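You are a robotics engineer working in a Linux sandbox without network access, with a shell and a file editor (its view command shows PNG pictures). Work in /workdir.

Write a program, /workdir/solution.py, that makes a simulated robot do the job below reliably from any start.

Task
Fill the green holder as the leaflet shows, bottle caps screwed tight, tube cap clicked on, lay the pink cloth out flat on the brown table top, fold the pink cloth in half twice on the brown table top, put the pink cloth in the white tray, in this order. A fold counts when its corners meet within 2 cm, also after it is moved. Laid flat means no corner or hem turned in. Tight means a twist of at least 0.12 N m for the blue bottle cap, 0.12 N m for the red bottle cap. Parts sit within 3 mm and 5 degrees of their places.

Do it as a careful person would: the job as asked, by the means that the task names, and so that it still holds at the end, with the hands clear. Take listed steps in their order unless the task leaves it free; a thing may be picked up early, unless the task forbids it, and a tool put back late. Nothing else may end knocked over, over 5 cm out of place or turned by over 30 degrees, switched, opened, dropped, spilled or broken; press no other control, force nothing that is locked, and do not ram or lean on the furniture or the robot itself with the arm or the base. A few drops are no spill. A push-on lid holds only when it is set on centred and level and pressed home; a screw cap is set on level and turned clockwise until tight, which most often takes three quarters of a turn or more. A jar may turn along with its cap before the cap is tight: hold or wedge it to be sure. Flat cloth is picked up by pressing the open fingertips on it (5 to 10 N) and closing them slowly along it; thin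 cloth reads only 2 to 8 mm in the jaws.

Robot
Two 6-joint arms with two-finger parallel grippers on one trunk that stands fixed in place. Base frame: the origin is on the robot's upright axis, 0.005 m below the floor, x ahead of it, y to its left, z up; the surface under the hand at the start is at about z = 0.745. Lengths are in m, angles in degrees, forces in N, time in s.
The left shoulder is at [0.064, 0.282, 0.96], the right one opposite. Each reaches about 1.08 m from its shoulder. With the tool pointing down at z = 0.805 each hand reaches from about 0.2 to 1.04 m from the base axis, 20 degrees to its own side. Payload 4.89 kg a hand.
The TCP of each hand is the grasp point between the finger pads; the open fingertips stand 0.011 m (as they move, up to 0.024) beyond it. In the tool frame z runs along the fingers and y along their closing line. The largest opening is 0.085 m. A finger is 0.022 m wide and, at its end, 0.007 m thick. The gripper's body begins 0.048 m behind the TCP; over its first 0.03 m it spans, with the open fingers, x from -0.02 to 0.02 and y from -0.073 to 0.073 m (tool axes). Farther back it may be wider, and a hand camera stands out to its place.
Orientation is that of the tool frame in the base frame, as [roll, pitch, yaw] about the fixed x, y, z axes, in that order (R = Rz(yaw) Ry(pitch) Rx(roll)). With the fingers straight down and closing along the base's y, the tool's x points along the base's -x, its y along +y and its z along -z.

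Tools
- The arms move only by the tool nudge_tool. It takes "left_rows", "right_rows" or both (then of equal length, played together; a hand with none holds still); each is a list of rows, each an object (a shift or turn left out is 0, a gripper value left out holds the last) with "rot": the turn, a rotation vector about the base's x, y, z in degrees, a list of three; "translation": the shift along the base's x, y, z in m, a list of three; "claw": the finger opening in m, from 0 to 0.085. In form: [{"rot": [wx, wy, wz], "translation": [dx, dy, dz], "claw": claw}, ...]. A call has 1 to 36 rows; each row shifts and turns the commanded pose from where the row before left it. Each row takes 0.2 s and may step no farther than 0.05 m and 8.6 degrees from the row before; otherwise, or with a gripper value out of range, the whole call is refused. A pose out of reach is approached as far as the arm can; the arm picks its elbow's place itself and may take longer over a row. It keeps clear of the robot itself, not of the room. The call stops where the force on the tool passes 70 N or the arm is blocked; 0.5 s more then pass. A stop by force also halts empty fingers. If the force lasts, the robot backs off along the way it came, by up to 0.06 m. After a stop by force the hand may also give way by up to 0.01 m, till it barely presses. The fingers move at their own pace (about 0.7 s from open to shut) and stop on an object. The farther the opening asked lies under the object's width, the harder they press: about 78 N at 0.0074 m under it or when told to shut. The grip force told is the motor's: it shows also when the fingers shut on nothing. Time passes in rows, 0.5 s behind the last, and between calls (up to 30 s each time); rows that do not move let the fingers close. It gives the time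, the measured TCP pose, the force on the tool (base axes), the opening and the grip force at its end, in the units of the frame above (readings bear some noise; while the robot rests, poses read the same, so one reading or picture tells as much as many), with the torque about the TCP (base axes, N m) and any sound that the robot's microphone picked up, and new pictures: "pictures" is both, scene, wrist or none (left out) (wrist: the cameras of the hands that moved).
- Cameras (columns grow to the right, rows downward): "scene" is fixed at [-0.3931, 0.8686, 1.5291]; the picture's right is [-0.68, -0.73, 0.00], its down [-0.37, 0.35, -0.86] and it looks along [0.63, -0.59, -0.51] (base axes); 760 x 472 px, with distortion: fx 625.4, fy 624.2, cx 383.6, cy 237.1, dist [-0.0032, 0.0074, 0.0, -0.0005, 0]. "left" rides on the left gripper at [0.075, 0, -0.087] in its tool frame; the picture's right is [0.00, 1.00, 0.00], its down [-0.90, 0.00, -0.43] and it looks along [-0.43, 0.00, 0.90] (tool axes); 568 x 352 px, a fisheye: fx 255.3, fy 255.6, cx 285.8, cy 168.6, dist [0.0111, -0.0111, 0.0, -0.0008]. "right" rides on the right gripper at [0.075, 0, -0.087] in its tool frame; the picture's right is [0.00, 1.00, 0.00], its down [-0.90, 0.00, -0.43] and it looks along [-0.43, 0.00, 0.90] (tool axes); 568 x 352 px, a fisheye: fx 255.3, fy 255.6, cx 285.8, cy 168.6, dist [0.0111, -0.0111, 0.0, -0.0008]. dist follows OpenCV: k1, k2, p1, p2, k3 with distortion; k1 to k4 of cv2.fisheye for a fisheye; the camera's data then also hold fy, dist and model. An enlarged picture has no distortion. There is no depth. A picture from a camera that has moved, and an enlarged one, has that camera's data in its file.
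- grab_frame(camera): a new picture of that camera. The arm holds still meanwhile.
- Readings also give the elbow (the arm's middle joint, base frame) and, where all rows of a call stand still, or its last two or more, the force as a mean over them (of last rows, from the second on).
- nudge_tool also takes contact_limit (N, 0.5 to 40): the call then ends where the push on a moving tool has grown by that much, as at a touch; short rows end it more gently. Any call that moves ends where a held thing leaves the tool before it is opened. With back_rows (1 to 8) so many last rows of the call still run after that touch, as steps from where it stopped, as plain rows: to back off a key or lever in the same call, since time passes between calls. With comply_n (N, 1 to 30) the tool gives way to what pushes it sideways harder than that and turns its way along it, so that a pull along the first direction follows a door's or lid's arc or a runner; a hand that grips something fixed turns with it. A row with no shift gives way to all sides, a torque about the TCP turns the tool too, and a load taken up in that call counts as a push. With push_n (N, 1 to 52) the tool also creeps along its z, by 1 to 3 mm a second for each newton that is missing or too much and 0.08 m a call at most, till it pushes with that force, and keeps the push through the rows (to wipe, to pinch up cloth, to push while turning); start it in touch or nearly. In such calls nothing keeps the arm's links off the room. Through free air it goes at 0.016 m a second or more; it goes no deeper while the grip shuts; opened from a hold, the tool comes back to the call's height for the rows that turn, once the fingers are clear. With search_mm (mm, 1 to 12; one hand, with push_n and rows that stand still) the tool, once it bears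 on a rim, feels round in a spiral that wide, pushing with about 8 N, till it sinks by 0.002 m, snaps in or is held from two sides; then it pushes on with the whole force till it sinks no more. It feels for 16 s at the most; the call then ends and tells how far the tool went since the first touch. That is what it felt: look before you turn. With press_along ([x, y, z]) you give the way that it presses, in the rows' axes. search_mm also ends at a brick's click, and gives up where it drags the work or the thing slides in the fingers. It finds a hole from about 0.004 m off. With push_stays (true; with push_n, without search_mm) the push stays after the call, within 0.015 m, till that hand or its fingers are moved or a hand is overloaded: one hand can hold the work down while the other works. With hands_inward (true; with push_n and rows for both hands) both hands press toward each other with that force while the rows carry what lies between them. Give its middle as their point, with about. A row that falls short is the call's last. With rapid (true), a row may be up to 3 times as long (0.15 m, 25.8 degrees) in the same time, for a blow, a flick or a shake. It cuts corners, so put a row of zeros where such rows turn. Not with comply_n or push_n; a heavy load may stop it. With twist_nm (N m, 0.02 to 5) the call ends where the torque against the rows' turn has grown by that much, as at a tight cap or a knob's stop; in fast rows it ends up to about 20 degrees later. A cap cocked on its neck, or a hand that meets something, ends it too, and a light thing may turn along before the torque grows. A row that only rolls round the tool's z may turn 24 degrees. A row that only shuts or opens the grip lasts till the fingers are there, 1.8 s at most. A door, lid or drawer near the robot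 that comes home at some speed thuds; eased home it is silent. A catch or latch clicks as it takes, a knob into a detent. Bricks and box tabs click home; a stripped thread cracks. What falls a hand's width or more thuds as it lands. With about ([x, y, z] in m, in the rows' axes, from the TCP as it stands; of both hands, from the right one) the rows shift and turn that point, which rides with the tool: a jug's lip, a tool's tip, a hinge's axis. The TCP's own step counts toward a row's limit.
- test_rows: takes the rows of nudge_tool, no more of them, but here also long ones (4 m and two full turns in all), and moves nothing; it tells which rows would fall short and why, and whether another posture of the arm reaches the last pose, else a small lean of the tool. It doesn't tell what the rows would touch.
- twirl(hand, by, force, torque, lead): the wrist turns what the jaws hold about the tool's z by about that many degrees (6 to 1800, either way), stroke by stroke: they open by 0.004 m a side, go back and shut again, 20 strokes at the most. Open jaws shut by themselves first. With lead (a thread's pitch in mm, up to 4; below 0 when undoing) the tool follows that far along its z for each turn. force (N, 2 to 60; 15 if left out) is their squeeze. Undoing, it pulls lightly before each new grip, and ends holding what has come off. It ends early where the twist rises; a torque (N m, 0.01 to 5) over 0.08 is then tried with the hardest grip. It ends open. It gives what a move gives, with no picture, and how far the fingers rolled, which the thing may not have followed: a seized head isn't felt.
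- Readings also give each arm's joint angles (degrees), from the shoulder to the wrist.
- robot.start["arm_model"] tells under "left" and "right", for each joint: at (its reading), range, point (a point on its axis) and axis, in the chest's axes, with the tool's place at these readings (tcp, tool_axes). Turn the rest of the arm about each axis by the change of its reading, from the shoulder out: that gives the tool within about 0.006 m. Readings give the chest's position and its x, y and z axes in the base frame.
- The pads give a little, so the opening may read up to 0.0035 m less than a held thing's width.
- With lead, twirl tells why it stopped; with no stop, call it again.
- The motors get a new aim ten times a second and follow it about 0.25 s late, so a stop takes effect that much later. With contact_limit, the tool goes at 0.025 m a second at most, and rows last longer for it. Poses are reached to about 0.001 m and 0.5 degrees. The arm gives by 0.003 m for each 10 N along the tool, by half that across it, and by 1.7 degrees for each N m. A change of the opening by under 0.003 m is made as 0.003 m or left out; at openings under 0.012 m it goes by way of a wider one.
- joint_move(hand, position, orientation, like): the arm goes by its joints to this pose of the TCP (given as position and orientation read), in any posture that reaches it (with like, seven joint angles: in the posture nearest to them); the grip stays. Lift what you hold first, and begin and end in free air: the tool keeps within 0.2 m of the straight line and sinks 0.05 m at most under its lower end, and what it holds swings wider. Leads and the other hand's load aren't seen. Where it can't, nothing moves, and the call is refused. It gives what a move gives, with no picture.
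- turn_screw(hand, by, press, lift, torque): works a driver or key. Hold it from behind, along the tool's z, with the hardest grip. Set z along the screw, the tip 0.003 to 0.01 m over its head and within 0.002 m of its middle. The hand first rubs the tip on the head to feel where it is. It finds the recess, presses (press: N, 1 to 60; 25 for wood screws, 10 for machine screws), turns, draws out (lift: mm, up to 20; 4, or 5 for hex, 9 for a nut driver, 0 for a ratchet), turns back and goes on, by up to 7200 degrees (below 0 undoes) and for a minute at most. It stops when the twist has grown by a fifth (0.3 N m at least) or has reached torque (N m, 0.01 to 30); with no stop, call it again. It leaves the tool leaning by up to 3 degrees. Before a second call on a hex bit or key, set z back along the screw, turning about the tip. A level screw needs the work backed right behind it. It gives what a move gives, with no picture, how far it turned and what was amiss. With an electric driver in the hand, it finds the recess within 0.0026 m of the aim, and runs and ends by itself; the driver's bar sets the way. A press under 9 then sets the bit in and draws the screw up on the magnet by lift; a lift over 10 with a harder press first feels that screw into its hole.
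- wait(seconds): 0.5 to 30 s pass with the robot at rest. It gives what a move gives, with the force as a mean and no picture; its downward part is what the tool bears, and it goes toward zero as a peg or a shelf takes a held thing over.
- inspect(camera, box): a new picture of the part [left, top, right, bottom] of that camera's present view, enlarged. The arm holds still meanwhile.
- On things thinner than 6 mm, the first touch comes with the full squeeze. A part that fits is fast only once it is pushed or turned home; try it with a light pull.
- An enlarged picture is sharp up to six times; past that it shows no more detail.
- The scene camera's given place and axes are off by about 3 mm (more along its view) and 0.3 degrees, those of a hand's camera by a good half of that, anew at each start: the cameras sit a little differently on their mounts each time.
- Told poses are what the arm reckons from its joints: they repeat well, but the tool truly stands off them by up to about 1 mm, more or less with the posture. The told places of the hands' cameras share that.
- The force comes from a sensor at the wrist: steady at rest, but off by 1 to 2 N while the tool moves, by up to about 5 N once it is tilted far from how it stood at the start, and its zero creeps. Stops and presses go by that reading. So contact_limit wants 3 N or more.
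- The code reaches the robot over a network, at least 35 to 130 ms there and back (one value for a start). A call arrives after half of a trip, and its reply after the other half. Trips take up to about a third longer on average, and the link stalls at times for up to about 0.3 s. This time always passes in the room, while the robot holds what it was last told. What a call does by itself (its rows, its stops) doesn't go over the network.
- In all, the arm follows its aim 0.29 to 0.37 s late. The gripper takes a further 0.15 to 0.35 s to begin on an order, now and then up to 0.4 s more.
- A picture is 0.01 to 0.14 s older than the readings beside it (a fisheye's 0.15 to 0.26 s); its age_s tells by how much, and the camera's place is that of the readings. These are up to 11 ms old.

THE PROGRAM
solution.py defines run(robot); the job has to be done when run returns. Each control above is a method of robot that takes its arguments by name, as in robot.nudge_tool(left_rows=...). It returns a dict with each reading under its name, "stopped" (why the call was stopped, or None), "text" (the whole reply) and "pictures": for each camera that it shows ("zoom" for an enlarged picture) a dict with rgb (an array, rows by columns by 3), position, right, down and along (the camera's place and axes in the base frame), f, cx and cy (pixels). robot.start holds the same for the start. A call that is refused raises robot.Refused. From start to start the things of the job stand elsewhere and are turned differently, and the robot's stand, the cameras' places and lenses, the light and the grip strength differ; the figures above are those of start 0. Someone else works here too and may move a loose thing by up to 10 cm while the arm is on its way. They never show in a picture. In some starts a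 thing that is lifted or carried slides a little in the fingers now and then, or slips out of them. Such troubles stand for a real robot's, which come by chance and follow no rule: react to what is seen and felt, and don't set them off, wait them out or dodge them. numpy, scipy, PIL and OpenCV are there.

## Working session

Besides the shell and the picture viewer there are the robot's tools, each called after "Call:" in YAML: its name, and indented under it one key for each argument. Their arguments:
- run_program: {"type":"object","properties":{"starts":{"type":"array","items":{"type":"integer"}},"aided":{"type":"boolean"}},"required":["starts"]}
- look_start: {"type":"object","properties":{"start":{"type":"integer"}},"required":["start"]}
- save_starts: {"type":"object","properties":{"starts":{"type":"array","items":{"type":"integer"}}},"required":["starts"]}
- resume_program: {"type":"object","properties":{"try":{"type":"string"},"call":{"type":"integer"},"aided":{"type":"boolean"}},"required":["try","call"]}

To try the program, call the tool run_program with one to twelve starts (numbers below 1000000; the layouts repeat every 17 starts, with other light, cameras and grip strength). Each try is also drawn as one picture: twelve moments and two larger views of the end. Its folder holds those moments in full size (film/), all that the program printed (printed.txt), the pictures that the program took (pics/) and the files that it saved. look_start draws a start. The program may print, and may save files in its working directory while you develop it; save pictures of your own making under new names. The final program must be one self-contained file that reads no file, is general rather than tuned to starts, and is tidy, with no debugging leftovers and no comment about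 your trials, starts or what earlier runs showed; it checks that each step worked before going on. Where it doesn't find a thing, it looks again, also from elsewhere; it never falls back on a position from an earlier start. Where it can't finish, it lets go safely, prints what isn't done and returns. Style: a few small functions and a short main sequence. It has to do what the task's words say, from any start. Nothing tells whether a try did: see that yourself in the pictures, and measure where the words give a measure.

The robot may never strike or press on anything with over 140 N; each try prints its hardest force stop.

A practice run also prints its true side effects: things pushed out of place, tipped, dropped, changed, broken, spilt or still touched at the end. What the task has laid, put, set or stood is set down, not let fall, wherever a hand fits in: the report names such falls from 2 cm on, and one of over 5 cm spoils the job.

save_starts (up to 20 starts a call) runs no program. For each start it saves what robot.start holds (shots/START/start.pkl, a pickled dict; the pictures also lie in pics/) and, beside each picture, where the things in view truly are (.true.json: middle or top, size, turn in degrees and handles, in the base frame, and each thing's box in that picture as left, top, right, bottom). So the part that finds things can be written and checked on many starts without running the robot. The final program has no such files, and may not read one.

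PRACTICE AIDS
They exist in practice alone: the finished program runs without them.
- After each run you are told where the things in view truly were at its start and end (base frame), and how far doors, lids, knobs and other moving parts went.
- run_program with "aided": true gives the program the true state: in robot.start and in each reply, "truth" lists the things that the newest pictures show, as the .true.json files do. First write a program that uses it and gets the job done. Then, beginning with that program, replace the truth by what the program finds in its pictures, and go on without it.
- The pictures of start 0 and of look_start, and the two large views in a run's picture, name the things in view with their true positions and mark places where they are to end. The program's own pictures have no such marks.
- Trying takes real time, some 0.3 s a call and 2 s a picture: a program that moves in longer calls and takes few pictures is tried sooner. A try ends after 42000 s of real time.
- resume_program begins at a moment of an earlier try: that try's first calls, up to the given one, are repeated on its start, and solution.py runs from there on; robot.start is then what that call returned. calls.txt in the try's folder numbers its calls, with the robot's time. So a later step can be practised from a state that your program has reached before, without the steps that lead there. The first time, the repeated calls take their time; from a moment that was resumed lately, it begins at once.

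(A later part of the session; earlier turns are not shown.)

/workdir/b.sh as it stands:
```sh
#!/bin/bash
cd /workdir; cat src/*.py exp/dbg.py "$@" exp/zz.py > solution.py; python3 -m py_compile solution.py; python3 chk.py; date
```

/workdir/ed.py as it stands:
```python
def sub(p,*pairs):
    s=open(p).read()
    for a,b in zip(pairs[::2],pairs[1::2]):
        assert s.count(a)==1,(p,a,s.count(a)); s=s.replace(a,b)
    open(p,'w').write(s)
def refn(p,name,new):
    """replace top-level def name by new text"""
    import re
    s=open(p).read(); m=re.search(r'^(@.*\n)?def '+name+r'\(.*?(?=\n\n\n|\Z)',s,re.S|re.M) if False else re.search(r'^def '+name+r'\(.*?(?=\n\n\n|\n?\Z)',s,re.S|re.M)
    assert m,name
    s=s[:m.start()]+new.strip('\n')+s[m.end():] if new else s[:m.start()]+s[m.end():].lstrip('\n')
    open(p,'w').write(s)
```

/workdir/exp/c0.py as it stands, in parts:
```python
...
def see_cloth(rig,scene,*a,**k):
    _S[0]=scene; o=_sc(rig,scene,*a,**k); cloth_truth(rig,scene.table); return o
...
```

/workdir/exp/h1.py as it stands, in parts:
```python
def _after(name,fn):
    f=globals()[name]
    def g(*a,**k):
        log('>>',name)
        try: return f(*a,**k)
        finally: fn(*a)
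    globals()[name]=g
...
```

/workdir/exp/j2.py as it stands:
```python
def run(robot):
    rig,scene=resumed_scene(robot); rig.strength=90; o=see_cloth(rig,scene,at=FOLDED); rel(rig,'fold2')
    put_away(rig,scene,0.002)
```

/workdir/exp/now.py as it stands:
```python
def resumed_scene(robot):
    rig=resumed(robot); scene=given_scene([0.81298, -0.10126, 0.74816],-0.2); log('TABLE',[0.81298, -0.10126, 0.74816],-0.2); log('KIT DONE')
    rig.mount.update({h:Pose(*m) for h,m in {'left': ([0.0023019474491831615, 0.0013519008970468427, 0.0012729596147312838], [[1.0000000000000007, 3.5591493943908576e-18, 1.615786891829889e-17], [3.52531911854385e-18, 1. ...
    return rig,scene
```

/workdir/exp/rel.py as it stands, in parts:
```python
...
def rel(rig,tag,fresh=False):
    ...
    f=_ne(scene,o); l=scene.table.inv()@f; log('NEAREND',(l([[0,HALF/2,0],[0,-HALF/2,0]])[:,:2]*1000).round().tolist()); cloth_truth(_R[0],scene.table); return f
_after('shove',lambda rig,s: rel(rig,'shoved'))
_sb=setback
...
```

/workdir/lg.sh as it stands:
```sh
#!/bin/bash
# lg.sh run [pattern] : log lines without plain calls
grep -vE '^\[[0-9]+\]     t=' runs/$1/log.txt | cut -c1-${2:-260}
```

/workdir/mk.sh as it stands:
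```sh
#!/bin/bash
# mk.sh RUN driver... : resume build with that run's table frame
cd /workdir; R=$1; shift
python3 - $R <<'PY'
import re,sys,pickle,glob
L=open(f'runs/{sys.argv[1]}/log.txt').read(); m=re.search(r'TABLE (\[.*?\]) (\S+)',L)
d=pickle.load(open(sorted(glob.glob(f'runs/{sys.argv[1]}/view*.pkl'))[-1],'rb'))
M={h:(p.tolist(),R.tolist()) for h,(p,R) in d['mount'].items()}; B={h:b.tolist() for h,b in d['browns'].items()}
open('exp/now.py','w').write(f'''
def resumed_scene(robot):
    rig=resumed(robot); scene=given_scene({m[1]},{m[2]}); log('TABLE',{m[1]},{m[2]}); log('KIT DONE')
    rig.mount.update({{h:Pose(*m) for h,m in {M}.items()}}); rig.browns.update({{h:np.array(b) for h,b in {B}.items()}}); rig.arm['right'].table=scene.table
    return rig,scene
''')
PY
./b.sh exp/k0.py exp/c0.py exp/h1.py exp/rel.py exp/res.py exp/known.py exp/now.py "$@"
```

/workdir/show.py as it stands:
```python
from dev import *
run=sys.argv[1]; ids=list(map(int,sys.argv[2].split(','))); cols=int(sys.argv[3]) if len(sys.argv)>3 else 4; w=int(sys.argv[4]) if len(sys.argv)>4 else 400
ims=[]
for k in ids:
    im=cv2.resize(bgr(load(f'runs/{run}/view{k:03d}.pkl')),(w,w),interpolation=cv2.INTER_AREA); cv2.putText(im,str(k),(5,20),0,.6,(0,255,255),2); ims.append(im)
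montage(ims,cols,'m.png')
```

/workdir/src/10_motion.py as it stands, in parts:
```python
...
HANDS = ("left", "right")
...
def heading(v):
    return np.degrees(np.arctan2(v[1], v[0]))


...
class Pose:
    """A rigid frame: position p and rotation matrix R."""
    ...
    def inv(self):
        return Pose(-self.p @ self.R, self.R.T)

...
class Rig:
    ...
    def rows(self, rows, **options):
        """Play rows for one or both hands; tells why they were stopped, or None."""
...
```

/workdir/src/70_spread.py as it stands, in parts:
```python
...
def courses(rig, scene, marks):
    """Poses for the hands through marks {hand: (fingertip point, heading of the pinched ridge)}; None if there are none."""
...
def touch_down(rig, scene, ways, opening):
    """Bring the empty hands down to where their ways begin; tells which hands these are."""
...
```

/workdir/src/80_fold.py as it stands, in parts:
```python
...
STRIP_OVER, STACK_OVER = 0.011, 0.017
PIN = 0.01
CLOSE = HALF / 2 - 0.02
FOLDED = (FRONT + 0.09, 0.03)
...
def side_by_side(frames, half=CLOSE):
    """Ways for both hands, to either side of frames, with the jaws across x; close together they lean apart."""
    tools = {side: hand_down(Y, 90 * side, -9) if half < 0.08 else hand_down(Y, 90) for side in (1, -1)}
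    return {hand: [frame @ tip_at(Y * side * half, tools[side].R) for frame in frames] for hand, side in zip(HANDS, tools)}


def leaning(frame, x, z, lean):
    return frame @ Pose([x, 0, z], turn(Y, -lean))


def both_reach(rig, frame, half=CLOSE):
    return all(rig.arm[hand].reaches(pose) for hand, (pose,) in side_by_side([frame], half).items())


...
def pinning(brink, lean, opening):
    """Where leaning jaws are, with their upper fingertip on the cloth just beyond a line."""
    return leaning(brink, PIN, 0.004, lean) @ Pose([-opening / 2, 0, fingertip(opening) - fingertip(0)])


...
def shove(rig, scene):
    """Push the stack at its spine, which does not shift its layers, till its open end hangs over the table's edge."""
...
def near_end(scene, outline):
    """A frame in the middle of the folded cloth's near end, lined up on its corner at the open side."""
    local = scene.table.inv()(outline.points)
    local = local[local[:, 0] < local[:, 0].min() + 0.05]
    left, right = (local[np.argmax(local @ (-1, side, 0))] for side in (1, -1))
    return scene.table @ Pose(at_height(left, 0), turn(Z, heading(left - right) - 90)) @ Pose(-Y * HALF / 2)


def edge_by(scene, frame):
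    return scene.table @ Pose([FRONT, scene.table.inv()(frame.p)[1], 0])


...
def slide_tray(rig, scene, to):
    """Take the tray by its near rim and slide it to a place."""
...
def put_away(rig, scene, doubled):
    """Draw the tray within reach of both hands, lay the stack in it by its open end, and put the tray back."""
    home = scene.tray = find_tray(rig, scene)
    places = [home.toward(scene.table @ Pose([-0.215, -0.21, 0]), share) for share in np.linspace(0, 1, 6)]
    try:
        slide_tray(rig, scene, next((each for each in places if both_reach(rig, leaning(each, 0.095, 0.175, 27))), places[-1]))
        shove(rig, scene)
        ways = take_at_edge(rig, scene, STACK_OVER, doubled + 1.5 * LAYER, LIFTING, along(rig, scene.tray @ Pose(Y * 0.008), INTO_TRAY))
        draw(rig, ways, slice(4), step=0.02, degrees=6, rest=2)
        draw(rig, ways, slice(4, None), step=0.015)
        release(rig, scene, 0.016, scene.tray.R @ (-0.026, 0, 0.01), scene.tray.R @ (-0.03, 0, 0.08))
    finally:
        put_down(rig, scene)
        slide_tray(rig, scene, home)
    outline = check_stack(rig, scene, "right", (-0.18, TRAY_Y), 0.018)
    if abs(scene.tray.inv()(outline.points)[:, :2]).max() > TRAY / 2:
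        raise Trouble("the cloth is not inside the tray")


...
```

View /workdir/m.png

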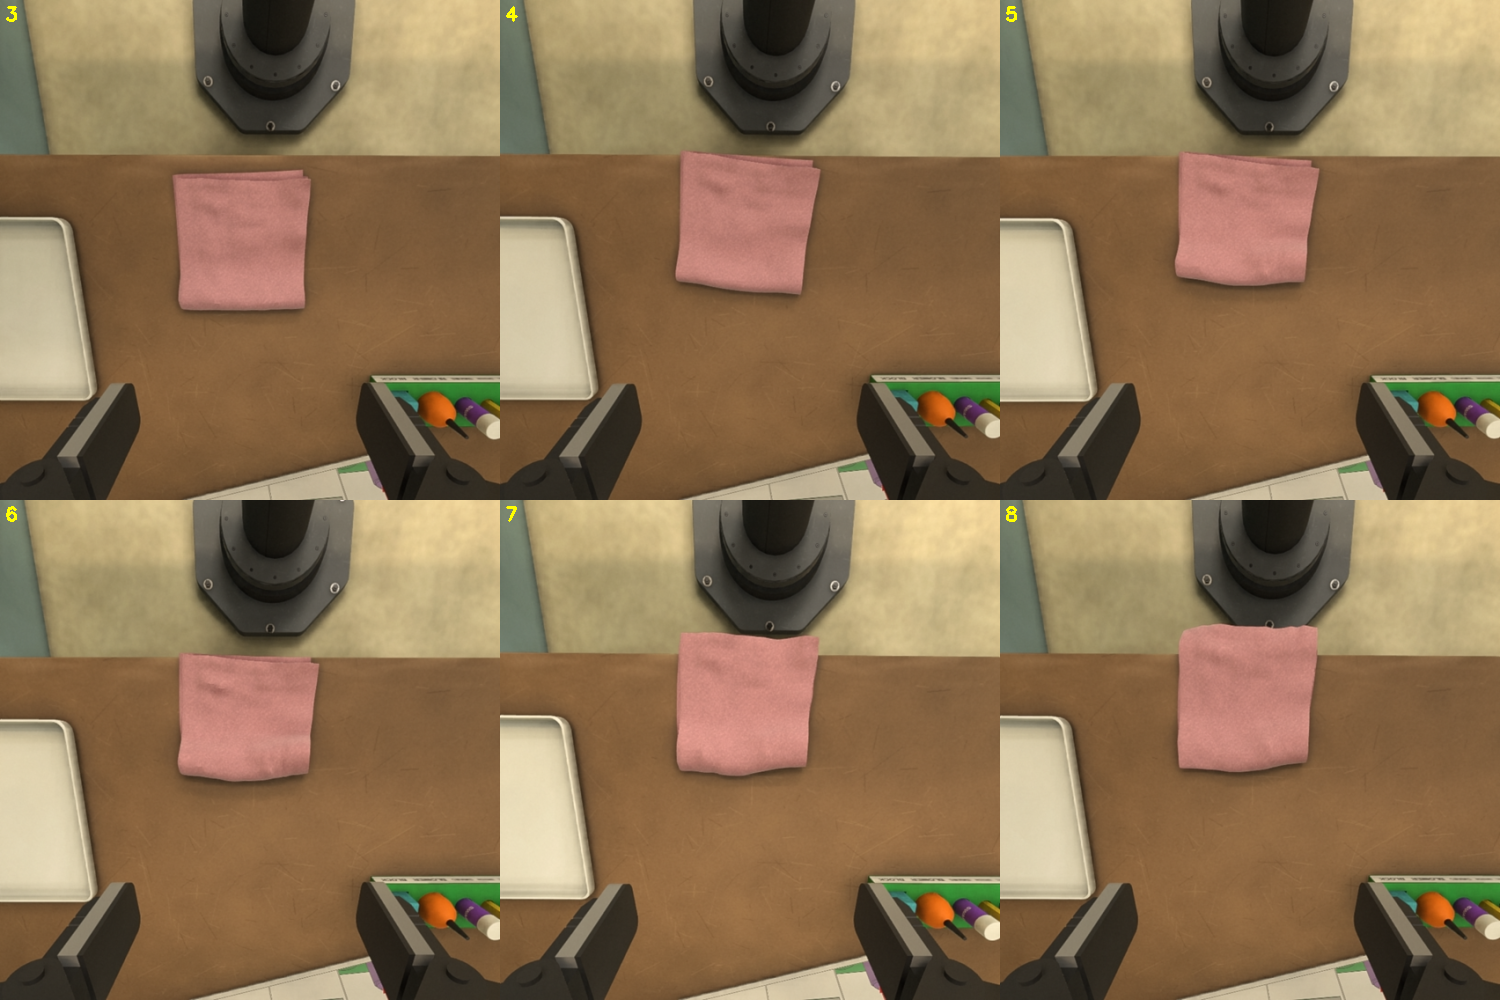

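```bash
cd /workdir && for d in runs/090_start*; do echo "== $d"; grep -E "REL (fold2|slid|tray)|SCOOPW" $d/log.txt | cut -c1-140; done; grep -n "push_n': 9\|push_n=9\|push_n" runs/090_start149/log.txt | tail -3 | cut -c1-600; cat exp/dbg.py | head -60
```

```text
== runs/090_start136
[289] SCOOPW 0.0022,0.0022
[298] REL fold2 [[-4, -1, -3], [-1, 4, -1], [3, -3, 0], [2, 0, 4]] max 9 [-0.342   0.0888]
[316] REL slid [[-5, -2, -4], [13, 6, 0], [-4, -4, 2], [-4, 0, 2]] max 21 [-0.3569  0.0883]
[321] SCOOPW 0.0032,0.0036
[339] REL tray [[-16, 20, -1], [46, -62, -1], [-16, 19, 1], [-14, 23, 2]] max 104 [-0.2085 -0.2755]
== runs/090_start137
[328] SCOOPW 0.002,0.002
[337] REL fold2 [[-1, 2, -4], [-1, -2, 0], [4, 3, 1], [-2, -4, 2]] max 9 [-0.3385  0.0821]
[354] REL slid [[0, 2, -4], [-1, -2, 0], [4, 4, 3], [-2, -4, 1]] max 10 [-0.3623  0.0822]
[358] SCOOPW 0.0036,0.0032
[376] REL tray [[3, 4, -5], [-2, -3, 0], [2, 3, 1], [-3, -5, 4]] max 14 [-0.2313 -0.2482]
== runs/090_start139
[300] SCOOPW 0.0024,0.0024
[309] REL fold2 [[-4, 3, -4], [-5, -7, -1], [6, 2, 1], [2, 2, 5]] max 14 [-0.3224  0.1042]
[328] REL slid [[-3, 2, -4], [-5, -7, -2], [6, 3, 2], [2, 2, 4]] max 15 [-0.3583  0.1035]
[332] SCOOPW 0.0048,0.0041
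[350] REL tray [[2, 4, -10], [-6, -8, -2], [3, 2, 4], [0, 2, 8]] max 18 [-0.2167 -0.2545]
== runs/090_start140
[265] SCOOPW 0.0023,0.0023
[274] REL fold2 [[-1, 3, -7], [-2, 1, -1], [1, -2, 1], [1, -1, 6]] max 14 [-0.3374  0.0955]
[291] REL slid [[0, 4, -4], [-2, 1, -2], [0, -2, -1], [3, -2, 6]] max 11 [-0.3599  0.0963]
[295] SCOOPW 0.0039,0.0039
[313] REL tray [[0, 4, -7], [-1, 0, 0], [0, -3, 1], [1, -1, 5]] max 13 [-0.2172 -0.247 ]
== runs/090_start142
[355] SCOOPW 0.0019,0.0025
[364] REL fold2 [[-5, 2, -6], [8, 0, -1], [-3, -5, 3], [0, 3, 4]] max 14 [-0.3406  0.0829]
[382] REL slid [[-3, 2, -4], [8, 0, 0], [-5, -4, -1], [0, 2, 6]] max 13 [-0.361   0.0833]
[387] SCOOPW 0.004,0.004
[405] REL tray [[-4, 3, -4], [8, -1, -1], [-4, -6, 2], [0, 4, 2]] max 13 [-0.2189 -0.2508]
== runs/090_start144
[259] SCOOPW 0.0021,0.0021
[268] REL fold2 [[-3, 0, -5], [-3, 1, 0], [3, 1, 1], [4, -1, 5]] max 12 [-0.34    0.0816]
[285] REL slid [[-2, 0, -5], [-1, 2, 0], [1, -1, 1], [1, -2, 3]] max 9 [-0.3545  0.0819]
[289] SCOOPW 0.0036,0.0036
[307] REL tray [[-2, 0, -6], [-3, 1, 1], [2, 0, 2], [3, -1, 4]] max 10 [-0.2161 -0.248 ]
== runs/090_start145
[281] SCOOPW 0.0016,0.0021
[294] SCOOPW 0.0016,0.0021
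[306] SCOOPW 0.0016,0.0021
[398] SCOOPW 0.0016,0.0016
[410] SCOOPW 0.0016,0.0016
[423] SCOOPW 0.0016,0.0021
[557] SCOOPW 0.0016,0.0021
[569] SCOOPW 0.0016,0.0021
[582] SCOOPW 0.0016,0.0021
== runs/090_start148
[278] SCOOPW 0.0026,0.0019
[287] REL fold2 [[0, 3, -3], [-1, 1, -2], [1, -1, 2], [1, -2, 4]] max 9 [-0.3354  0.0962]
[304] REL slid [[3, 2, -4], [-2, 1, -3], [0, -2, 3], [0, -2, 5]] max 10 [-0.3584  0.0959]
[308] SCOOPW 0.0035,0.0035
[326] REL tray [[1, 3, -3], [-1, 0, -2], [0, -2, 2], [0, -2, 3]] max 8 [-0.217  -0.2478]
== runs/090_start149
[268] SCOOPW 0.002,0.002
[277] REL fold2 [[-2, 1, -5], [-8, -5, -2], [6, 3, 0], [3, 2, 6]] max 16 [-0.3266  0.0943]
[295] REL slid [[13, 1, 0], [0, -5, 0], [4, 2, 1], [-18, 2, 0]] max 31 [-0.3416  0.094 ]
[299] SCOOPW 0.0016,0.0036
[309] REL slid [[18, 1, -1], [1, -4, -1], [1, 3, 2], [-19, 1, 0]] max 37 [-0.3491  0.0953]
[313] SCOOPW 0.0027,0.0032
[323] REL slid [[18, 0, 0], [-1, -4, 0], [-1, 2, 2], [-16, 1, -1]] max 34 [-0.3513  0.0965]
[327] SCOOPW 0.0027,0.004
[497] REL slid [[149, -1, 0], [-147, -1, -2], [-148, 1, 1], [146, 0, 2]] max 297 [-0.2093  0.0968]
[501] SCOOPW 0.002,0.002
[510] REL fold2 [[-3, 2, -3], [5, 0, -2], [-5, -5, 0], [4, 2, 4]] max 12 [-0.3241  0.1039]
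[528] REL slid [[15, 2, -1], [0, 1, -1], [-1, -5, -1], [-15, 3, 3]] max 30 [-0.3429  0.1043]
[532] SCOOPW 0.0016,0.0032
[542] REL slid [[21, 2, -4], [-1, 1, 0], [-3, -5, -3], [-18, 1, 7]] max 41 [-0.3506  0.1045]
[546] SCOOPW 0.0027,0.0032
[556] REL slid [[17, 2, 3], [-8, 0, 4], [-3, -4, 3], [-7, 2, -9]] max 27 [-0.3536  0.104 ]
[561] SCOOPW 0.0036,0.0036
[579] REL tray [[53, -73, -2], [-17, 25, 6], [-8, 20, -2], [-27, 27, -2]] max 129 [-0.2028 -0.274 ]
== runs/090_start150
== runs/090_start151
[272] SCOOPW 0.002,0.002
[281] REL fold2 [[-3, 2, -4], [-5, -3, -3], [5, -1, 3], [3, 2, 4]] max 12 [-0.3307  0.1097]
[299] REL slid [[-3, 2, -3], [-5, -3, -2], [5, 0, 1], [3, 1, 3]] max 11 [-0.3607  0.109 ]
[304] SCOOPW 0.004,0.0036
[322] REL tray [[2, 2, -4], [-5, -3, -4], [2, 0, 3], [2, 1, 4]] max 11 [-0.2268 -0.2476]
== runs/090_start152
[299] SCOOPW 0.0017,0.0017
[312] SCOOPW 0.0017,0.0017
[325] SCOOPW 0.0017,0.002
[505] SCOOPW 0.0017,0.0017
[518] SCOOPW 0.0017,0.002
[531] SCOOPW 0.0017,0.002
657:[527]     t=1341.4 w=2923 nudge {'push_n': 9, 'press_along': [0, 0, -1]} l:[0.4395, -0.0129, 0.7395] [138.8, 6.9, 83.7] F[4.5, 0.0, 9.0] T[-0.03, -0.35, -0.18] w0.0732 g6.2 r:[0.4394, -0.1304, 0.739] [-138.8, 6.7, -84.3] F[2.9, -0.4, 8.6] T[0.04, -0.12, 0.13] w0.0728 g4.2 
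676:[541]     t=1366.0 w=2965 nudge {'push_n': 9, 'press_along': [0, 0, -1]} l:[0.4478, -0.0135, 0.7546] [133.6, 6.5, 83.6] F[5.9, 0.6, 9.6] T[-0.01, -0.3, -0.15] w0.0369 g6.2 r:[0.4469, -0.1307, 0.7544] [-134.4, 5.9, -83.9] F[0.2, -0.6, 7.8] T[-0.03, -0.07, 0.06] w0.0356 g2.6 
695:[555]     t=1391.0 w=3013 nudge {'push_n': 9, 'press_along': [0, 0, -1]} l:[0.4507, -0.0114, 0.758] [133.4, 6.6, 83.4] F[4.7, 0.9, 8.6] T[-0.06, -0.34, -0.16] w0.0291 g4.7 r:[0.4476, -0.1287, 0.7577] [-134.3, 6.2, -84.1] F[-3.3, -1.2, 9.2] T[-0.03, -0.14, 0.05] w0.0284 g1.8 

# ---------------------------------------------------------------- dev helpers
import pickle, time, sys
np.set_printoptions(precision=4,suppress=True,linewidth=200)
_log=open('log.txt','w'); _t0=time.time(); _n=[0]
def log(*a):
    print(f'[{_n[0]}]',*a,file=_log,flush=True)
_call=Rig.call
def _logged(self,control,**kw):
    r=_call(self,control,**kw); _n[0]+=1
    extra=[l for l in r['text'].split('\n') if not l.startswith(('left_','right_','chest','time','left joints','right joints','truth')) and 'has an f, cx' not in l]
    if control not in('inspect','grab_frame'):
        hs=[h for h in HANDS if h+'_rows' in kw or kw.get('hand')==h] or HANDS
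        o={k:v for k,v in kw.items() if not k.endswith('_rows')}
        log('   ',f"t={r['time']} w={time.time()-_t0:.0f}",control[:5],o or '',*[f"{h[0]}:{r[h+'_position']} {r[h+'_orientation']} F{r[h+'_wrist_force']} T{r[h+'_wrist_torque']} w{r[h+'_gripper_width']} g{r[h+'_grip_force']}" for h in hs],[e[:150] for e in extra] or '')
    return r
Rig.call=_logged
def truth(rig,name):
    for t in rig.reading.get('truth',[]):
        if t['name']==name: return t
def cloth_truth(rig,T=None,tag=''):
    t=truth(rig,'pink cloth')
    if t: log('CLOTH',tag,(np.round(T.inv()(t['own_corners']),3).tolist() if T else t['own_corners']),t['lies_open'],t['top_z'])
    return t
def true_table(rig):
    for cam in ('right','left','scene',None):
        t=truth(rig,'white tray')
        if t: break
        rig.call('grab_frame',camera=cam)
    R=turn(Z,t['yaw']+90)
    return Pose(np.r_[t['centre'][:2],t['foot_top_z'][0]]+R@[0.15,0.33,0],R)
MOUNT0=Pose([0.075,0,-0.087],np.c_[[0,1,0],unit([-0.9026,0,-0.4305]),unit([-0.4305,0,0.9026])])
def looking(cam_pos,along,right):
    a=unit(along); r=np.array(right,float); r=unit(r-a*(r@a))
    return Pose(cam_pos,np.c_[r,np.cross(a,r),a])@MOUNT0.inv()
def zoom(rig,h,box=(150,40,420,250),name=None):
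    z=rig.call('inspect',camera=h,box=list(box))['pictures']['zoom']
    if name: cv2.imwrite(name+'.png',z['rgb'][...,::-1])
    return z
_views=[]
_vinit=View.__init__
def _vsave(self,rig,hand,pic):
    browns=dict(rig.browns)
    _vinit(self,rig,hand,pic)
    d=dict(hand=hand,pic={k:(np.array(v) if k=='rgb' else v) for k,v in pic.items()},reading={k:v for k,v in rig.reading.items() if k not in('pictures','arm_model')},call=_n[0]+0,browns=browns,mount={h:(m.p,m.R) for h,m in rig.mount.items()})
    self.id=len(_views); _views.append(0)
    d['pic']['rgb']=cv2.imencode('.png',d['pic']['rgb'])[1]
    pickle.dump(d,open(f'view{self.id:03d}.pkl','wb'))
View.__init__=_vsave

_cm=Rig.can_move
def _cm2(self,stops):
    tr_=self.robot.test_rows; seen=[]
    class P:
        Refused=self.robot.Refused
        def test_rows(_,**k):
            r=tr_(**k); _n[0]+=1; seen.append(r['text']); return r
    real,self.robot=self.robot,P()
    try: ok=_cm(self,stops)
    finally: self.robot=real
```

```bash
cd /workdir && grep -E "OUTLINE|REL|NEAREND" runs/090_start149/log.txt | awk -F'[][]' '$2>=275 && $2<=320 || $2>=509 && $2<=540' | cut -c1-260; ls runs | grep -E "^08[4-9]"; grep -E "OUTLINE|REL|CLOTH" runs/086*/log.txt | cut -c1-260 | head -30; for d in runs/090_start*; do grep "push_n': 9" $d/log.txt | head -2 | grep -oE "F\[[^]]*\]" | tr '\n' ' '; echo $d; done
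```

```text
[277] OUTLINE v 41 area 0.257 edges [] [([-0.18, 0.098], 88, 2.4, [144, 152]), ([-0.33, -0.055], 90, 1.8, [147, 141]), ([-0.18, -0.058], 96, 2.9, [150, 149]), ([-0.335, 0.089], 115, 1.5, [142, 21]), ([-0.324, 0.098], 121, 1.2, [21, 140])]
[277] REL fold2 [[-2, 1, -5], [-8, -5, -2], [6, 3, 0], [3, 2, 6]] max 16 [-0.3266  0.0943]
[277] NEAREND [[-325.0, 96.0], [-329.0, -54.0]]
[289] OUTLINE v 45 area 0.258 edges [] [([-0.18, 0.098], 89, 2.5, [145, 151]), ([-0.33, -0.056], 92, 1.9, [145, 143]), ([-0.18, -0.059], 93, 3.7, [152, 147]), ([-0.328, 0.097], 111, 2.8, [21, 143]), ([-0.335, 0.089], 114, 2.1, [142, 21])]
[289] NEAREND [[-326.0, 95.0], [-329.0, -55.0]]
[295] REL slid [[13, 1, 0], [0, -5, 0], [4, 2, 1], [-18, 2, 0]] max 31 [-0.3416  0.094 ]
[304] OUTLINE v 46 area 0.252 edges [] [([-0.205, 0.082], 84, 3.3, [154, 154]), ([-0.226, -0.075], 91, 2.9, [153, 142]), ([-0.36, 0.095], 98, 1.6, [143, 151]), ([-0.367, -0.048], 105, 1.0, [142, 143])]
[304] NEAREND [[-358.0, 94.0], [-367.0, -55.0]]
[309] REL slid [[18, 1, -1], [1, -4, -1], [1, 3, 2], [-19, 1, 0]] max 37 [-0.3491  0.0953]
[318] OUTLINE v 47 area 0.256 edges [] [([-0.235, -0.077], 86, 2.4, [154, 141]), ([-0.207, 0.078], 85, 3.0, [160, 153]), ([-0.369, 0.094], 99, 1.7, [140, 159]), ([-0.374, -0.045], 114, 1.8, [140, 140])]
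[318] NEAREND [[-366.0, 95.0], [-373.0, -55.0]]
[510] OUTLINE v 65 area 0.255 edges [] [([-0.177, 0.103], 86, 2.7, [146, 151]), ([-0.327, 0.103], 87, 4.3, [146, 148]), ([-0.336, -0.045], 90, 3.0, [148, 144]), ([-0.184, -0.052], 101, 2.6, [149, 148])]
[510] REL fold2 [[-3, 2, -3], [5, 0, -2], [-5, -5, 0], [4, 2, 4]] max 12 [-0.3241  0.1039]
[510] NEAREND [[-327.0, 103.0], [-334.0, -47.0]]
[522] OUTLINE v 69 area 0.254 edges [] [([-0.177, 0.103], 87, 2.5, [147, 150]), ([-0.329, 0.107], 88, 3.9, [147, 148]), ([-0.335, -0.044], 91, 2.7, [149, 144]), ([-0.183, -0.051], 99, 2.4, [149, 149])]
[522] NEAREND [[-326.0, 104.0], [-333.0, -46.0]]
[528] REL slid [[15, 2, -1], [0, 1, -1], [-1, -5, -1], [-15, 3, 3]] max 30 [-0.3429  0.1043]
[537] OUTLINE v 70 area 0.251 edges [] [([-0.206, 0.092], 89, 2.4, [149, 153]), ([-0.356, 0.106], 94, 1.4, [144, 149]), ([-0.226, -0.063], 93, 2.3, [153, 143]), ([-0.369, -0.038], 102, 1.5, [143, 143])]
[537] NEAREND [[-356.0, 104.0], [-368.0, -45.0]]
084_start24
085_start24
086_start24
087_start10
088_start10
089_start10
[2] OUTLINE v 0 area 0.262 edges [] [([-0.333, 0.101], 89, 3.2, [153, 150]), ([-0.181, 0.1], 93, 2.3, [148, 144]), ([-0.33, -0.057], 94, 2.0, [138, 154]), ([-0.177, -0.044], 122, 0.2, [143, 22])]
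[2] CLOTH  [[-0.182, 0.097, 0.006], [-0.197, 0.095, 0.014], [-0.187, 0.093, 0.012], [-0.187, 0.099, 0.004]] 0.26 0.77
[2] REL fold2 [[1, 3, -5], [6, 1, -3], [1, -3, 3], [-9, -1, 5]] max 17 [-0.1883  0.0963]
[5] REL down [[1, 3, -5], [6, 1, -3], [1, -3, 3], [-9, -1, 5]] max 17 [-0.1883  0.0963]
[7] REL pushed [[1, 3, -5], [6, 1, -3], [1, -3, 3], [-9, -1, 5]] max 17 [-0.1883  0.0963]
[9] REL pushed [[1, 3, -5], [7, 1, -4], [2, -3, 3], [-9, -2, 6]] max 19 [-0.1848  0.099 ]
[11] REL pushed [[1, 3, -5], [6, 1, -4], [1, -3, 3], [-9, -2, 6]] max 18 [-0.1772  0.1039]
[13] OUTLINE v 1 area 0.259 edges [] [([-0.17, 0.108], 89, 2.9, [147, 143]), ([-0.308, -0.058], 92, 2.3, [139, 154]), ([-0.32, 0.1], 91, 3.0, [153, 148]), ([-0.156, -0.034], 120, 0.7, [142, 22])]
[13] CLOTH  [[-0.171, 0.105, 0.005], [-0.186, 0.102, 0.014], [-0.175, 0.101, 0.011], [-0.176, 0.107, 0.004]] 0.26 0.771
[13] REL shoved [[1, 3, -5], [6, 1, -4], [2, -3, 3], [-9, -2, 6]] max 18 [-0.177   0.1039]
[16] REL pinned [[1, 3, -1], [6, 1, -1], [2, -3, 1], [-9, -2, 1]] max 15 [-0.177   0.1039]
[18] REL slid [[1, 4, -1], [7, 1, -1], [1, -3, 1], [-9, -2, 0]] max 15 [-0.1555  0.1029]
[19] REL drag9 [[0, 4, -1], [6, 1, -1], [1, -3, 1], [-8, -2, 0]] max 14 [-0.1552  0.1029]
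[21] REL drag4 [[1, 3, -1], [6, 1, -1], [2, -3, 0], [-8, -2, 1]] max 14 [-0.1307  0.1034]
[24] OUTLINE v 2 area 0.257 edges [] [([-0.123, 0.107], 88, 3.1, [145, 142]), ([-0.26, -0.06], 91, 2.7, [139, 155]), ([-0.271, 0.098], 94, 2.9, [153, 146]), ([-0.108, -0.036], 117, 0.8, [139, 23])]
[24] CLOTH  [[-0.125, 0.105, 0.005], [-0.14, 0.102, 0.013], [-0.13, 0.101, 0.01], [-0.131, 0.107, 0.004]] 0.26 0.771
[24] REL dragged [[1, 3, -4], [7, 1, -3], [1, -3, 2], [-9, -2, 5]] max 17 [-0.1315  0.1034]
F[6.4, 2.1, 9.5] F[4.4, 0.4, 9.5] F[6.5, 1.8, 8.8] F[4.2, 0.1, 10.3] runs/090_start136
F[5.0, 1.2, 8.8] F[3.2, 1.7, 9.0] F[5.3, 1.8, 8.6] F[3.2, 1.2, 8.7] runs/090_start137
F[3.7, 4.0, 8.8] F[5.1, 1.4, 9.8] F[3.5, 2.6, 8.5] F[4.3, 1.5, 8.2] runs/090_start139
F[4.3, 0.6, 8.1] F[1.8, -0.9, 7.7] F[5.3, 1.1, 10.1] F[2.4, -2.1, 9.4] runs/090_start140
F[4.3, 0.5, 7.9] F[3.3, 2.6, 8.2] F[4.0, 1.3, 8.3] F[2.6, 2.6, 8.9] runs/090_start142
F[2.7, 1.1, 9.4] F[1.8, 1.6, 9.3] F[2.6, 1.1, 8.9] F[3.2, 0.6, 9.5] runs/090_start144
F[2.1, -0.4, 7.5] F[1.7, -1.7, 8.8] F[1.7, 0.0, 9.3] F[1.2, -0.7, 9.1] runs/090_start145
F[4.4, 0.0, 8.9] F[3.9, -1.2, 9.5] F[5.3, 0.9, 8.7] F[3.6, -0.7, 9.6] runs/090_start148
F[5.3, 1.5, 9.1] F[2.0, -0.5, 8.9] F[4.5, 0.8, 9.3] F[2.8, -0.2, 9.5] runs/090_start149
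runs/090_start150
F[0.2, 1.4, 7.8] F[3.7, -0.3, 9.1] F[1.0, 2.2, 9.0] F[3.4, 0.2, 8.6] runs/090_start151
F[1.8, -1.7, 8.9] F[5.2, 0.4, 9.1] F[0.3, -0.8, 9.6] F[6.0, -0.7, 9.1] runs/090_start152
```

```bash
cd /workdir
python3 - <<'E'
from ed import *
refn('src/80_fold.py','shove','''def tow(rig, scene):
    """Draw the stack by its creased corner, where the layers hold together, till its open end hangs over the table's edge.

    The stack trails behind that corner, so drawing it to the right swings the other corner out.
    """
    for _ in range(3):
        brink = near_end(scene, see_cloth(rig, scene, at=FOLDED)) @ Pose(X * STACK_OVER)
        left, right = edge_by(scene, brink).inv()(brink([Y * CLOSE, -Y * CLOSE]))[:, 0]
        if max(left, right) < 0.003:
            return
        spot, by = brink([PIN, -CLOSE - 0.005, 0.004]), scene.table.R @ (-right, (right / 4 - left) / 0.6, 0)
        touch_down(rig, scene, courses(rig, scene, [{"left": (spot, heading(brink.R[:, 1]))}]), 0)
        rig.rows({"left": [{}] * 3 + [{"translation": (by / 8).tolist()}] * 8}, push_n=9, press_along=[0, 0, -1])
''')
sub('src/80_fold.py','''        slide_tray(rig, scene, next((each for each in places if both_reach(rig, leaning(each, 0.095, 0.175, 27))), places[-1]))
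        shove(rig, scene)
''','''        slide_tray(rig, scene, next((each for each in places if both_reach(rig, leaning(each, 0.095, 0.175, 27))), places[-1]))
        tow(rig, scene)
''')
sub('exp/rel.py',"_after('shove'","_after('tow'")
E
grep -n "shove" exp/h1.py exp/c0.py; sed -i "s/'shove'/'tow'/; s/ shove / tow /" exp/h1.py; cat exp/h1.py; ./mk.sh 090_start149 exp/j2.py
```

```text
def _after(name,fn):
    f=globals()[name]
    def g(*a,**k):
        log('>>',name)
        try: return f(*a,**k)
        finally: fn(*a)
    globals()[name]=g
_fs=find_scene
def find_scene(rig):
    s=_fs(rig); log('TABLE',s.table.p.round(5).tolist(),round(heading(s.table.R[:,0]),2),'mount',rig.mount['left'].p.round(5).tolist()); _S[0]=s; return s
def _kitend(rig,scene):
    rig.call('grab_frame',camera='scene')
    for th in scene.things.values(): tr(rig,th,'end')
    log('KIT DONE',rig.reading['time'])
_after('fill_holder',_kitend)
_after('spread_cloth',lambda rig,s: log('FLAT',rig.reading['time']))
_after('stretch',lambda *a:0)
def stage(scene,o,least): return 'fold1' if least>.4 else 'fold2' if scene.table.inv()(o.centre)[1]>-.15 else 'tray'
_neat=neat
def neat(scene,o,longest,least):
    log('STEP',{'fold1':'first_fold','fold2':'second_fold','tray':'tray'}[stage(scene,o,least)],0,o.box(scene.table)[1],round(o.open,3)); return _neat(scene,o,longest,least)
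_after('ease_over',lambda rig,*a: log('SCOOPW',f"{rig.width('left')},{rig.width('right')}"))
_after('slide_tray',lambda rig,s,to: log('TRAY',s.table.inv()(s.tray.p),s.table.inv()(to.p),truth(rig,'white tray') and s.table.inv()(truth(rig,'white tray')['centre'])))
for _nm in ('uncover','drag_free','seek','plan_aside'): _wrapf(_nm)
_sa=seek_askew
def seek_askew(rig,scene,thing,spot):
    r=_sa(rig,scene,thing,spot); log('ASKEW',thing.name,'v',len(_views)-2,spot,ps(r[0]),round(r[1],2)); tr(rig,thing); return r
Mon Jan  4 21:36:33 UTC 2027
```

Call:
resume_program:
  try: "runs/090_start149"
  call: 275
  aided: true

```text
start 149: the program ran to its end; ended at 901 s after 87 calls; force stops 0; side effects: none; picture: runs/092_start149/film.png
truly, at the start (base frame, m): cleaner dropper bottle middle [0.604, 0.262, 0.789], turned -149.0 degrees; anti-static dropper bottle middle [0.671, 0.325, 0.789], turned -177.0 degrees; yellow dusting brush middle [0.598, 0.366, 0.756], turned 97.0 degrees; purple swab tube middle [0.551, 0.219, 0.785], turned 72.0 degrees; orange dust blower middle [0.752, 0.046, 0.795], turned 166.0 degrees; teal polishing block middle [0.63, 0.173, 0.775], turned 75.0 degrees; blue bottle cap middle [0.599, 0.01, 0.76], turned -170.0 degrees; red bottle cap middle [0.692, 0.416, 0.76], turned -81.0 degrees; white tube cap middle [0.687, 0.188, 0.757], turned -20.0 degrees; pink cloth middle [0.757, -0.096, 0.766], its own corners [[0.779, -0.035, 0.75], [0.811, -0.137, 0.753], [0.783, -0.221, 0.75], [0.697, -0.071, 0.75]], 27% lying open; brown table top top [0.813, -0.1, 0.749], turned -90.0 degrees; tray top [0.661, -0.429, 0.753], turned -90.0 degrees; white tray middle [0.661, -0.429, 0.759], turned -90.0 degrees
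truly, at the end (base frame, m): cleaner dropper bottle middle [0.756, 0.313, 0.793], turned -92.0 degrees; anti-static dropper bottle middle [0.755, 0.268, 0.793], turned 87.0 degrees; yellow dusting brush middle [0.756, 0.234, 0.81], turned 58.0 degrees; purple swab tube middle [0.755, 0.204, 0.789], turned 4.0 degrees; orange dust blower middle [0.754, 0.161, 0.799], turned 122.0 degrees; teal polishing block middle [0.754, 0.114, 0.779], turned 89.0 degrees; blue bottle cap middle [0.756, 0.313, 0.827], turned -48.0 degrees; red bottle cap middle [0.755, 0.268, 0.827], turned 174.0 degrees; white tube cap middle [0.755, 0.204, 0.823], turned -100.0 degrees; pink cloth middle [0.492, -0.117, 0.746], its own corners [[0.443, -0.181, 0.641], [0.484, -0.007, 0.75], [0.454, -0.019, 0.751], [0.459, -0.084, 0.681]], 22% lying open; brown table top top [0.813, -0.1, 0.749], turned -90.0 degrees; tray top [0.662, -0.429, 0.753], turned -91.0 degrees; white tray middle [0.662, -0.429, 0.759], turned -91.0 degrees
```

```bash
cd /workdir && ./lg.sh 092_start149 200 | grep -vE "NOGO|CLOTH" | head -50; python3 show.py 092_start149 3,4,5,6,7,8 3 450
```

```text
[0] TABLE [0.81298, -0.10126, 0.74816] -0.2
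[0] KIT DONE
[2] OUTLINE v 0 area 0.259 edges [] [([-0.18, 0.098], 86, 2.8, [143, 150]), ([-0.33, -0.056], 91, 1.8, [143, 141]), ([-0.179, -0.058], 92, 3.6, [149, 150]), ([-0.335, 0.088], 118, 1.6, [140, 21]), ([-
[2] REL fold2 [[-2, 1, -5], [-8, -5, -2], [6, 3, 0], [3, 2, 6]] max 16 [-0.3266  0.0944]
[4] >> slide_tray
[11] TRAY [-0.176  -0.2821  0.    ] [-0.1767 -0.2816  0.    ] [-0.176  -0.2814  0.0108]
[11] >> tow
[13] OUTLINE v 3 area 0.258 edges [] [([-0.18, 0.098], 87, 3.0, [145, 151]), ([-0.33, -0.056], 90, 2.0, [146, 141]), ([-0.18, -0.058], 93, 3.2, [150, 148]), ([-0.335, 0.088], 118, 1.2, [140, 21])]
[13] NEAREND [[-326.0, 95.0], [-329.0, -55.0]]
[17] LEAN 0
[18] REL slid [[26, 31, 14], [20, 24, 18], [-19, -25, -15], [-28, -31, -16]] max 88 [-0.3545  0.0638]
[20] OUTLINE v 4 area 0.293 edges [] [([-0.383, 0.031], 87, 2.8, [42, 53]), ([-0.196, -0.062], 95, 3.8, [154, 158]), ([-0.224, 0.091], 102, 1.0, [102, 153]), ([-0.354, -0.097], 113, 2.3, [158, 95]), (
[20] NEAREND [[-334.0, 86.0], [-352.0, -63.0]]
[24] LEAN 0
[25] REL slid [[27, 52, 26], [20, 45, 30], [-14, -16, -18], [-33, -80, -38]] max 158 [-0.3541  0.0423]
[27] OUTLINE v 5 area 0.261 edges [] [([-0.257, 0.093], 102, 1.4, [69, 163]), ([-0.365, -0.124], 75, 4.9, [160, 87]), ([-0.213, -0.07], 108, 3.3, [166, 159]), ([-0.336, 0.089], 98, 3.6, [39, 21]), ([-
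[27] NEAREND [[-334.0, 86.0], [-356.0, -62.0]]
[31] LEAN 1
[32] REL slid [[26, 70, 28], [18, 62, 34], [-16, -10, -21], [-28, -123, -41]] max 213 [-0.3513  0.0238]
[32] REL shoved [[26, 70, 28], [18, 62, 34], [-16, -10, -21], [-28, -123, -41]] max 213 [-0.3513  0.0238]
[34] OUTLINE v 6 area 0.249 edges [] [([-0.359, -0.16], 64, 2.8, [154, 60]), ([-0.286, 0.089], 116, 0.2, [38, 166]), ([-0.335, 0.086], 111, 1.1, [47, 21]), ([-0.326, 0.093], 113, 1.9, [21, 39]), ([-0.
[34] NEAREND [[-334.0, 85.0], [-348.0, -64.0]]
[34] >> ease_over
[38] LEAN 47
[39] REL slid [[26, 75, 36], [-4, 64, 38], [-6, -12, -26], [-16, -128, -48]] max 223 [-0.3543  0.0185]
[44] SCOOPW 0.0016,0.002
[49] OUTLINE v 7 area 0.227 edges [] [([-0.363, 0.078], 90, 1.7, [43, 32]), ([-0.299, 0.091], 109, 1.1, [29, 150]), ([-0.232, -0.044], 117, 1.2, [150, 35]), ([-0.359, -0.143], 65, 5.9, [21, 81])]
[49] NEAREND [[-360.0, 78.0], [-360.0, -72.0]]
[49] >> ease_over
[53] LEAN 47
[54] REL slid [[26, 72, 40], [-4, 60, 44], [-2, -14, -27], [-20, -117, -57]] max 217 [-0.3551  0.0213]
[58] SCOOPW 0.0016,0.0016
[63] OUTLINE v 8 area 0.214 edges [] [([-0.363, 0.078], 90, 2.3, [34, 32]), ([-0.233, -0.043], 116, 2.1, [149, 155]), ([-0.298, 0.091], 111, 1.4, [30, 148]), ([-0.354, -0.142], 55, 8.0, [156, 48])]
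[63] NEAREND [[-360.0, 78.0], [-358.0, -72.0]]
[63] >> ease_over
[67] LEAN 46
[68] REL slid [[25, 71, 42], [-6, 58, 44], [0, -12, -25], [-19, -117, -62]] max 218 [-0.3541  0.0225]
[72] SCOOPW 0.0016,0.0024
[79] >> slide_tray
[86] TRAY [-0.1496 -0.3292  0.    ] [-0.1511 -0.3293  0.    ] [-0.1498 -0.3283  0.0108]
[86] CRASH Traceback (most recent call last):
  File "solution.py", line 2040, in run
    try: _run(robot)
         ~~~~^^^^^^^
  File "solution.py", line 2037, in run
    put_away(rig,scene,0.002)
    ~~~~~~~~^^^^^^^^^^^^^^^^^
  File "solution.py", line 1753, in put_away
    ways = take_at_edge(rig, scene, STACK_OVER, doubled + 1.5 * LAYER, LIFTING, along(rig, scene.tray @ Pose(Y * 0.008), INTO_TRAY))
  File "solution.py", line 1658, in take_at_edge
```

View /workdir/m.png

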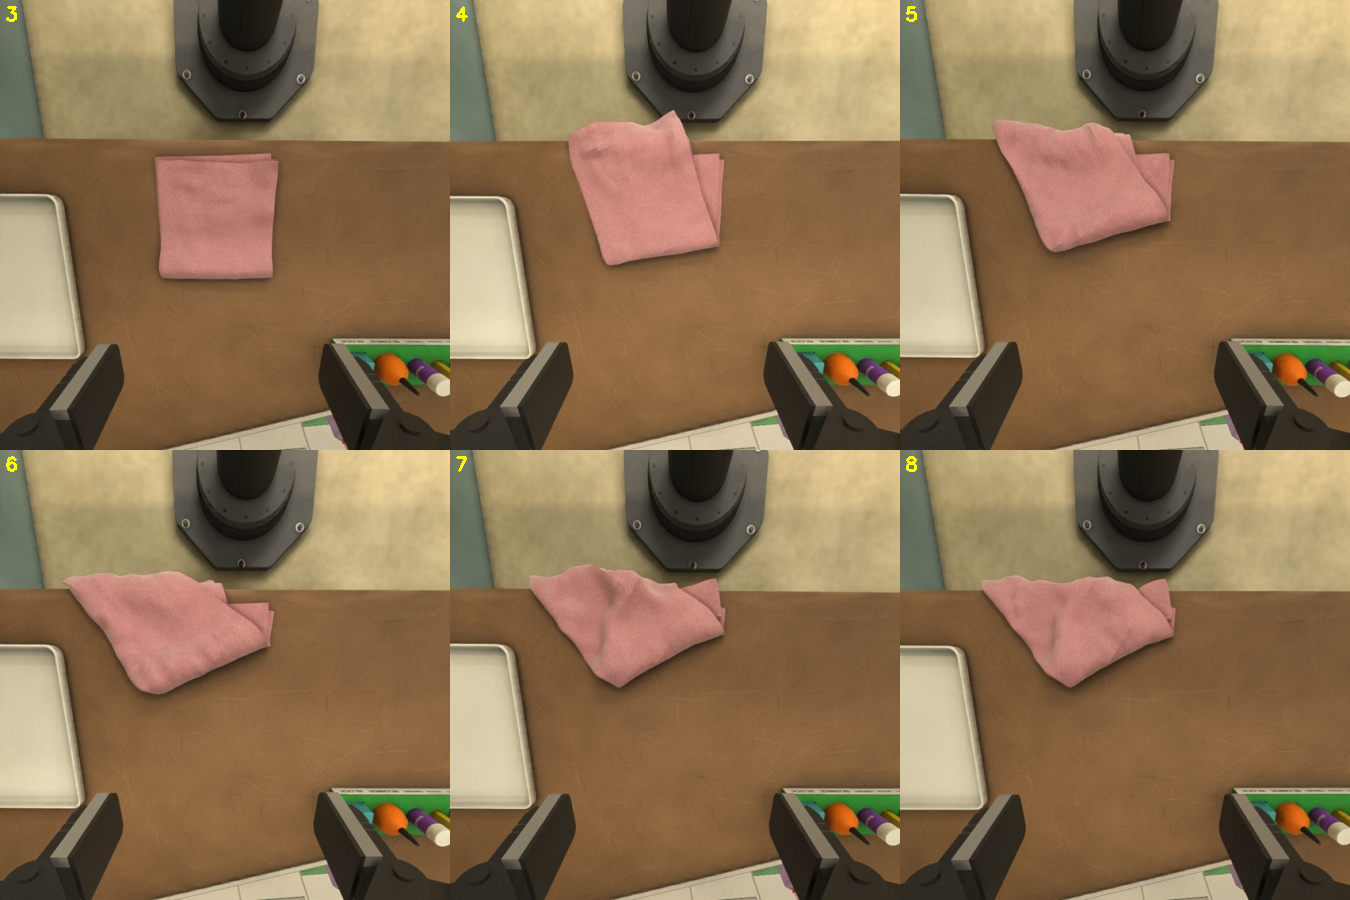

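```bash
cd /workdir
python3 - <<'E'
from ed import *
refn('src/80_fold.py','tow','')
sub('src/80_fold.py','''        tow(rig, scene)
''','')
sub('exp/rel.py',"_after('tow',lambda rig,s: rel(rig,'shoved'))\n","")
s=open('src/80_fold.py').read()
import re
open('src/80_fold.py','w').write(s[:2]+re.sub(r'\n{4,}','\n\n\n',s[2:]))
E
cat > exp/j3.py <<'E'
def run(robot):
    rig,scene=resumed_scene(robot); rig.strength=90; o=see_cloth(rig,scene,at=FOLDED); rel(rig,'fold2')
    brink=near_end(scene,o)@Pose(X*0.025)
    opening=0.075
    ways=side_by_side([pinning(brink,45,opening)])
    touch_down(rig,scene,ways,opening)
    for push,d in ((30,-.012),(20,-.012),(14,-.012)):
        rig.rows({h:[{}]*4+[{'translation':(scene.table.R[:,0]*d/3).tolist()}]*3 for h in HANDS},push_n=push,press_along=[0,0,-1])
        rel(rig,f'push{push}',True)
E
./mk.sh 090_start149 exp/j3.py
```

```text
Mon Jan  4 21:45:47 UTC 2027
```

Call:
resume_program:
  try: "runs/090_start149"
  call: 275
  aided: true

```text
start 149: the program ran to its end; ended at 758 s after 11 calls; force stops 0; side effects: wk cloth is still touched; picture: runs/093_start149/film.png
truly, at the start (base frame, m): cleaner dropper bottle middle [0.604, 0.262, 0.789], turned -149.0 degrees; anti-static dropper bottle middle [0.671, 0.325, 0.789], turned -177.0 degrees; yellow dusting brush middle [0.598, 0.366, 0.756], turned 97.0 degrees; purple swab tube middle [0.551, 0.219, 0.785], turned 72.0 degrees; orange dust blower middle [0.752, 0.046, 0.795], turned 166.0 degrees; teal polishing block middle [0.63, 0.173, 0.775], turned 75.0 degrees; blue bottle cap middle [0.599, 0.01, 0.76], turned -170.0 degrees; red bottle cap middle [0.692, 0.416, 0.76], turned -81.0 degrees; white tube cap middle [0.687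, 0.188, 0.757], turned -20.0 degrees; pink cloth middle [0.757, -0.096, 0.766], its own corners [[0.779, -0.035, 0.75], [0.811, -0.137, 0.753], [0.783, -0.221, 0.75], [0.697, -0.071, 0.75]], 27% lying open; brown table top top [0.813, -0.1, 0.749], turned -90.0 degrees; tray top [0.661, -0.429, 0.753], turned -90.0 degrees; white tray middle [0.661, -0.429, 0.759], turned -90.0 degrees
truly, at the end (base frame, m): cleaner dropper bottle middle [0.756, 0.313, 0.793], turned -92.0 degrees; anti-static dropper bottle middle [0.755, 0.268, 0.793], turned 87.0 degrees; yellow dusting brush middle [0.756, 0.234, 0.81], turned 58.0 degrees; purple swab tube middle [0.755, 0.204, 0.789], turned 4.0 degrees; orange dust blower middle [0.754, 0.161, 0.799], turned 122.0 degrees; teal polishing block middle [0.754, 0.114, 0.779], turned 89.0 degrees; blue bottle cap middle [0.756, 0.313, 0.827], turned -48.0 degrees; red bottle cap middle [0.755, 0.268, 0.827], turned 174.0 degrees; white tube cap middle [0.755, 0.204, 0.823], turned -100.0 degrees; pink cloth middle [0.53, -0.08, 0.753], its own corners [[0.462, -0.004, 0.767], [0.485, -0.005, 0.749], [0.463, -0.01, 0.751], [0.47, -0.003, 0.751]], 25% lying open; brown table top top [0.813, -0.1, 0.749], turned -90.0 degrees; tray top [0.661, -0.429, 0.753], turned -90.0 degrees; white tray middle [0.661, -0.429, 0.759], turned -90.0 degrees
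```

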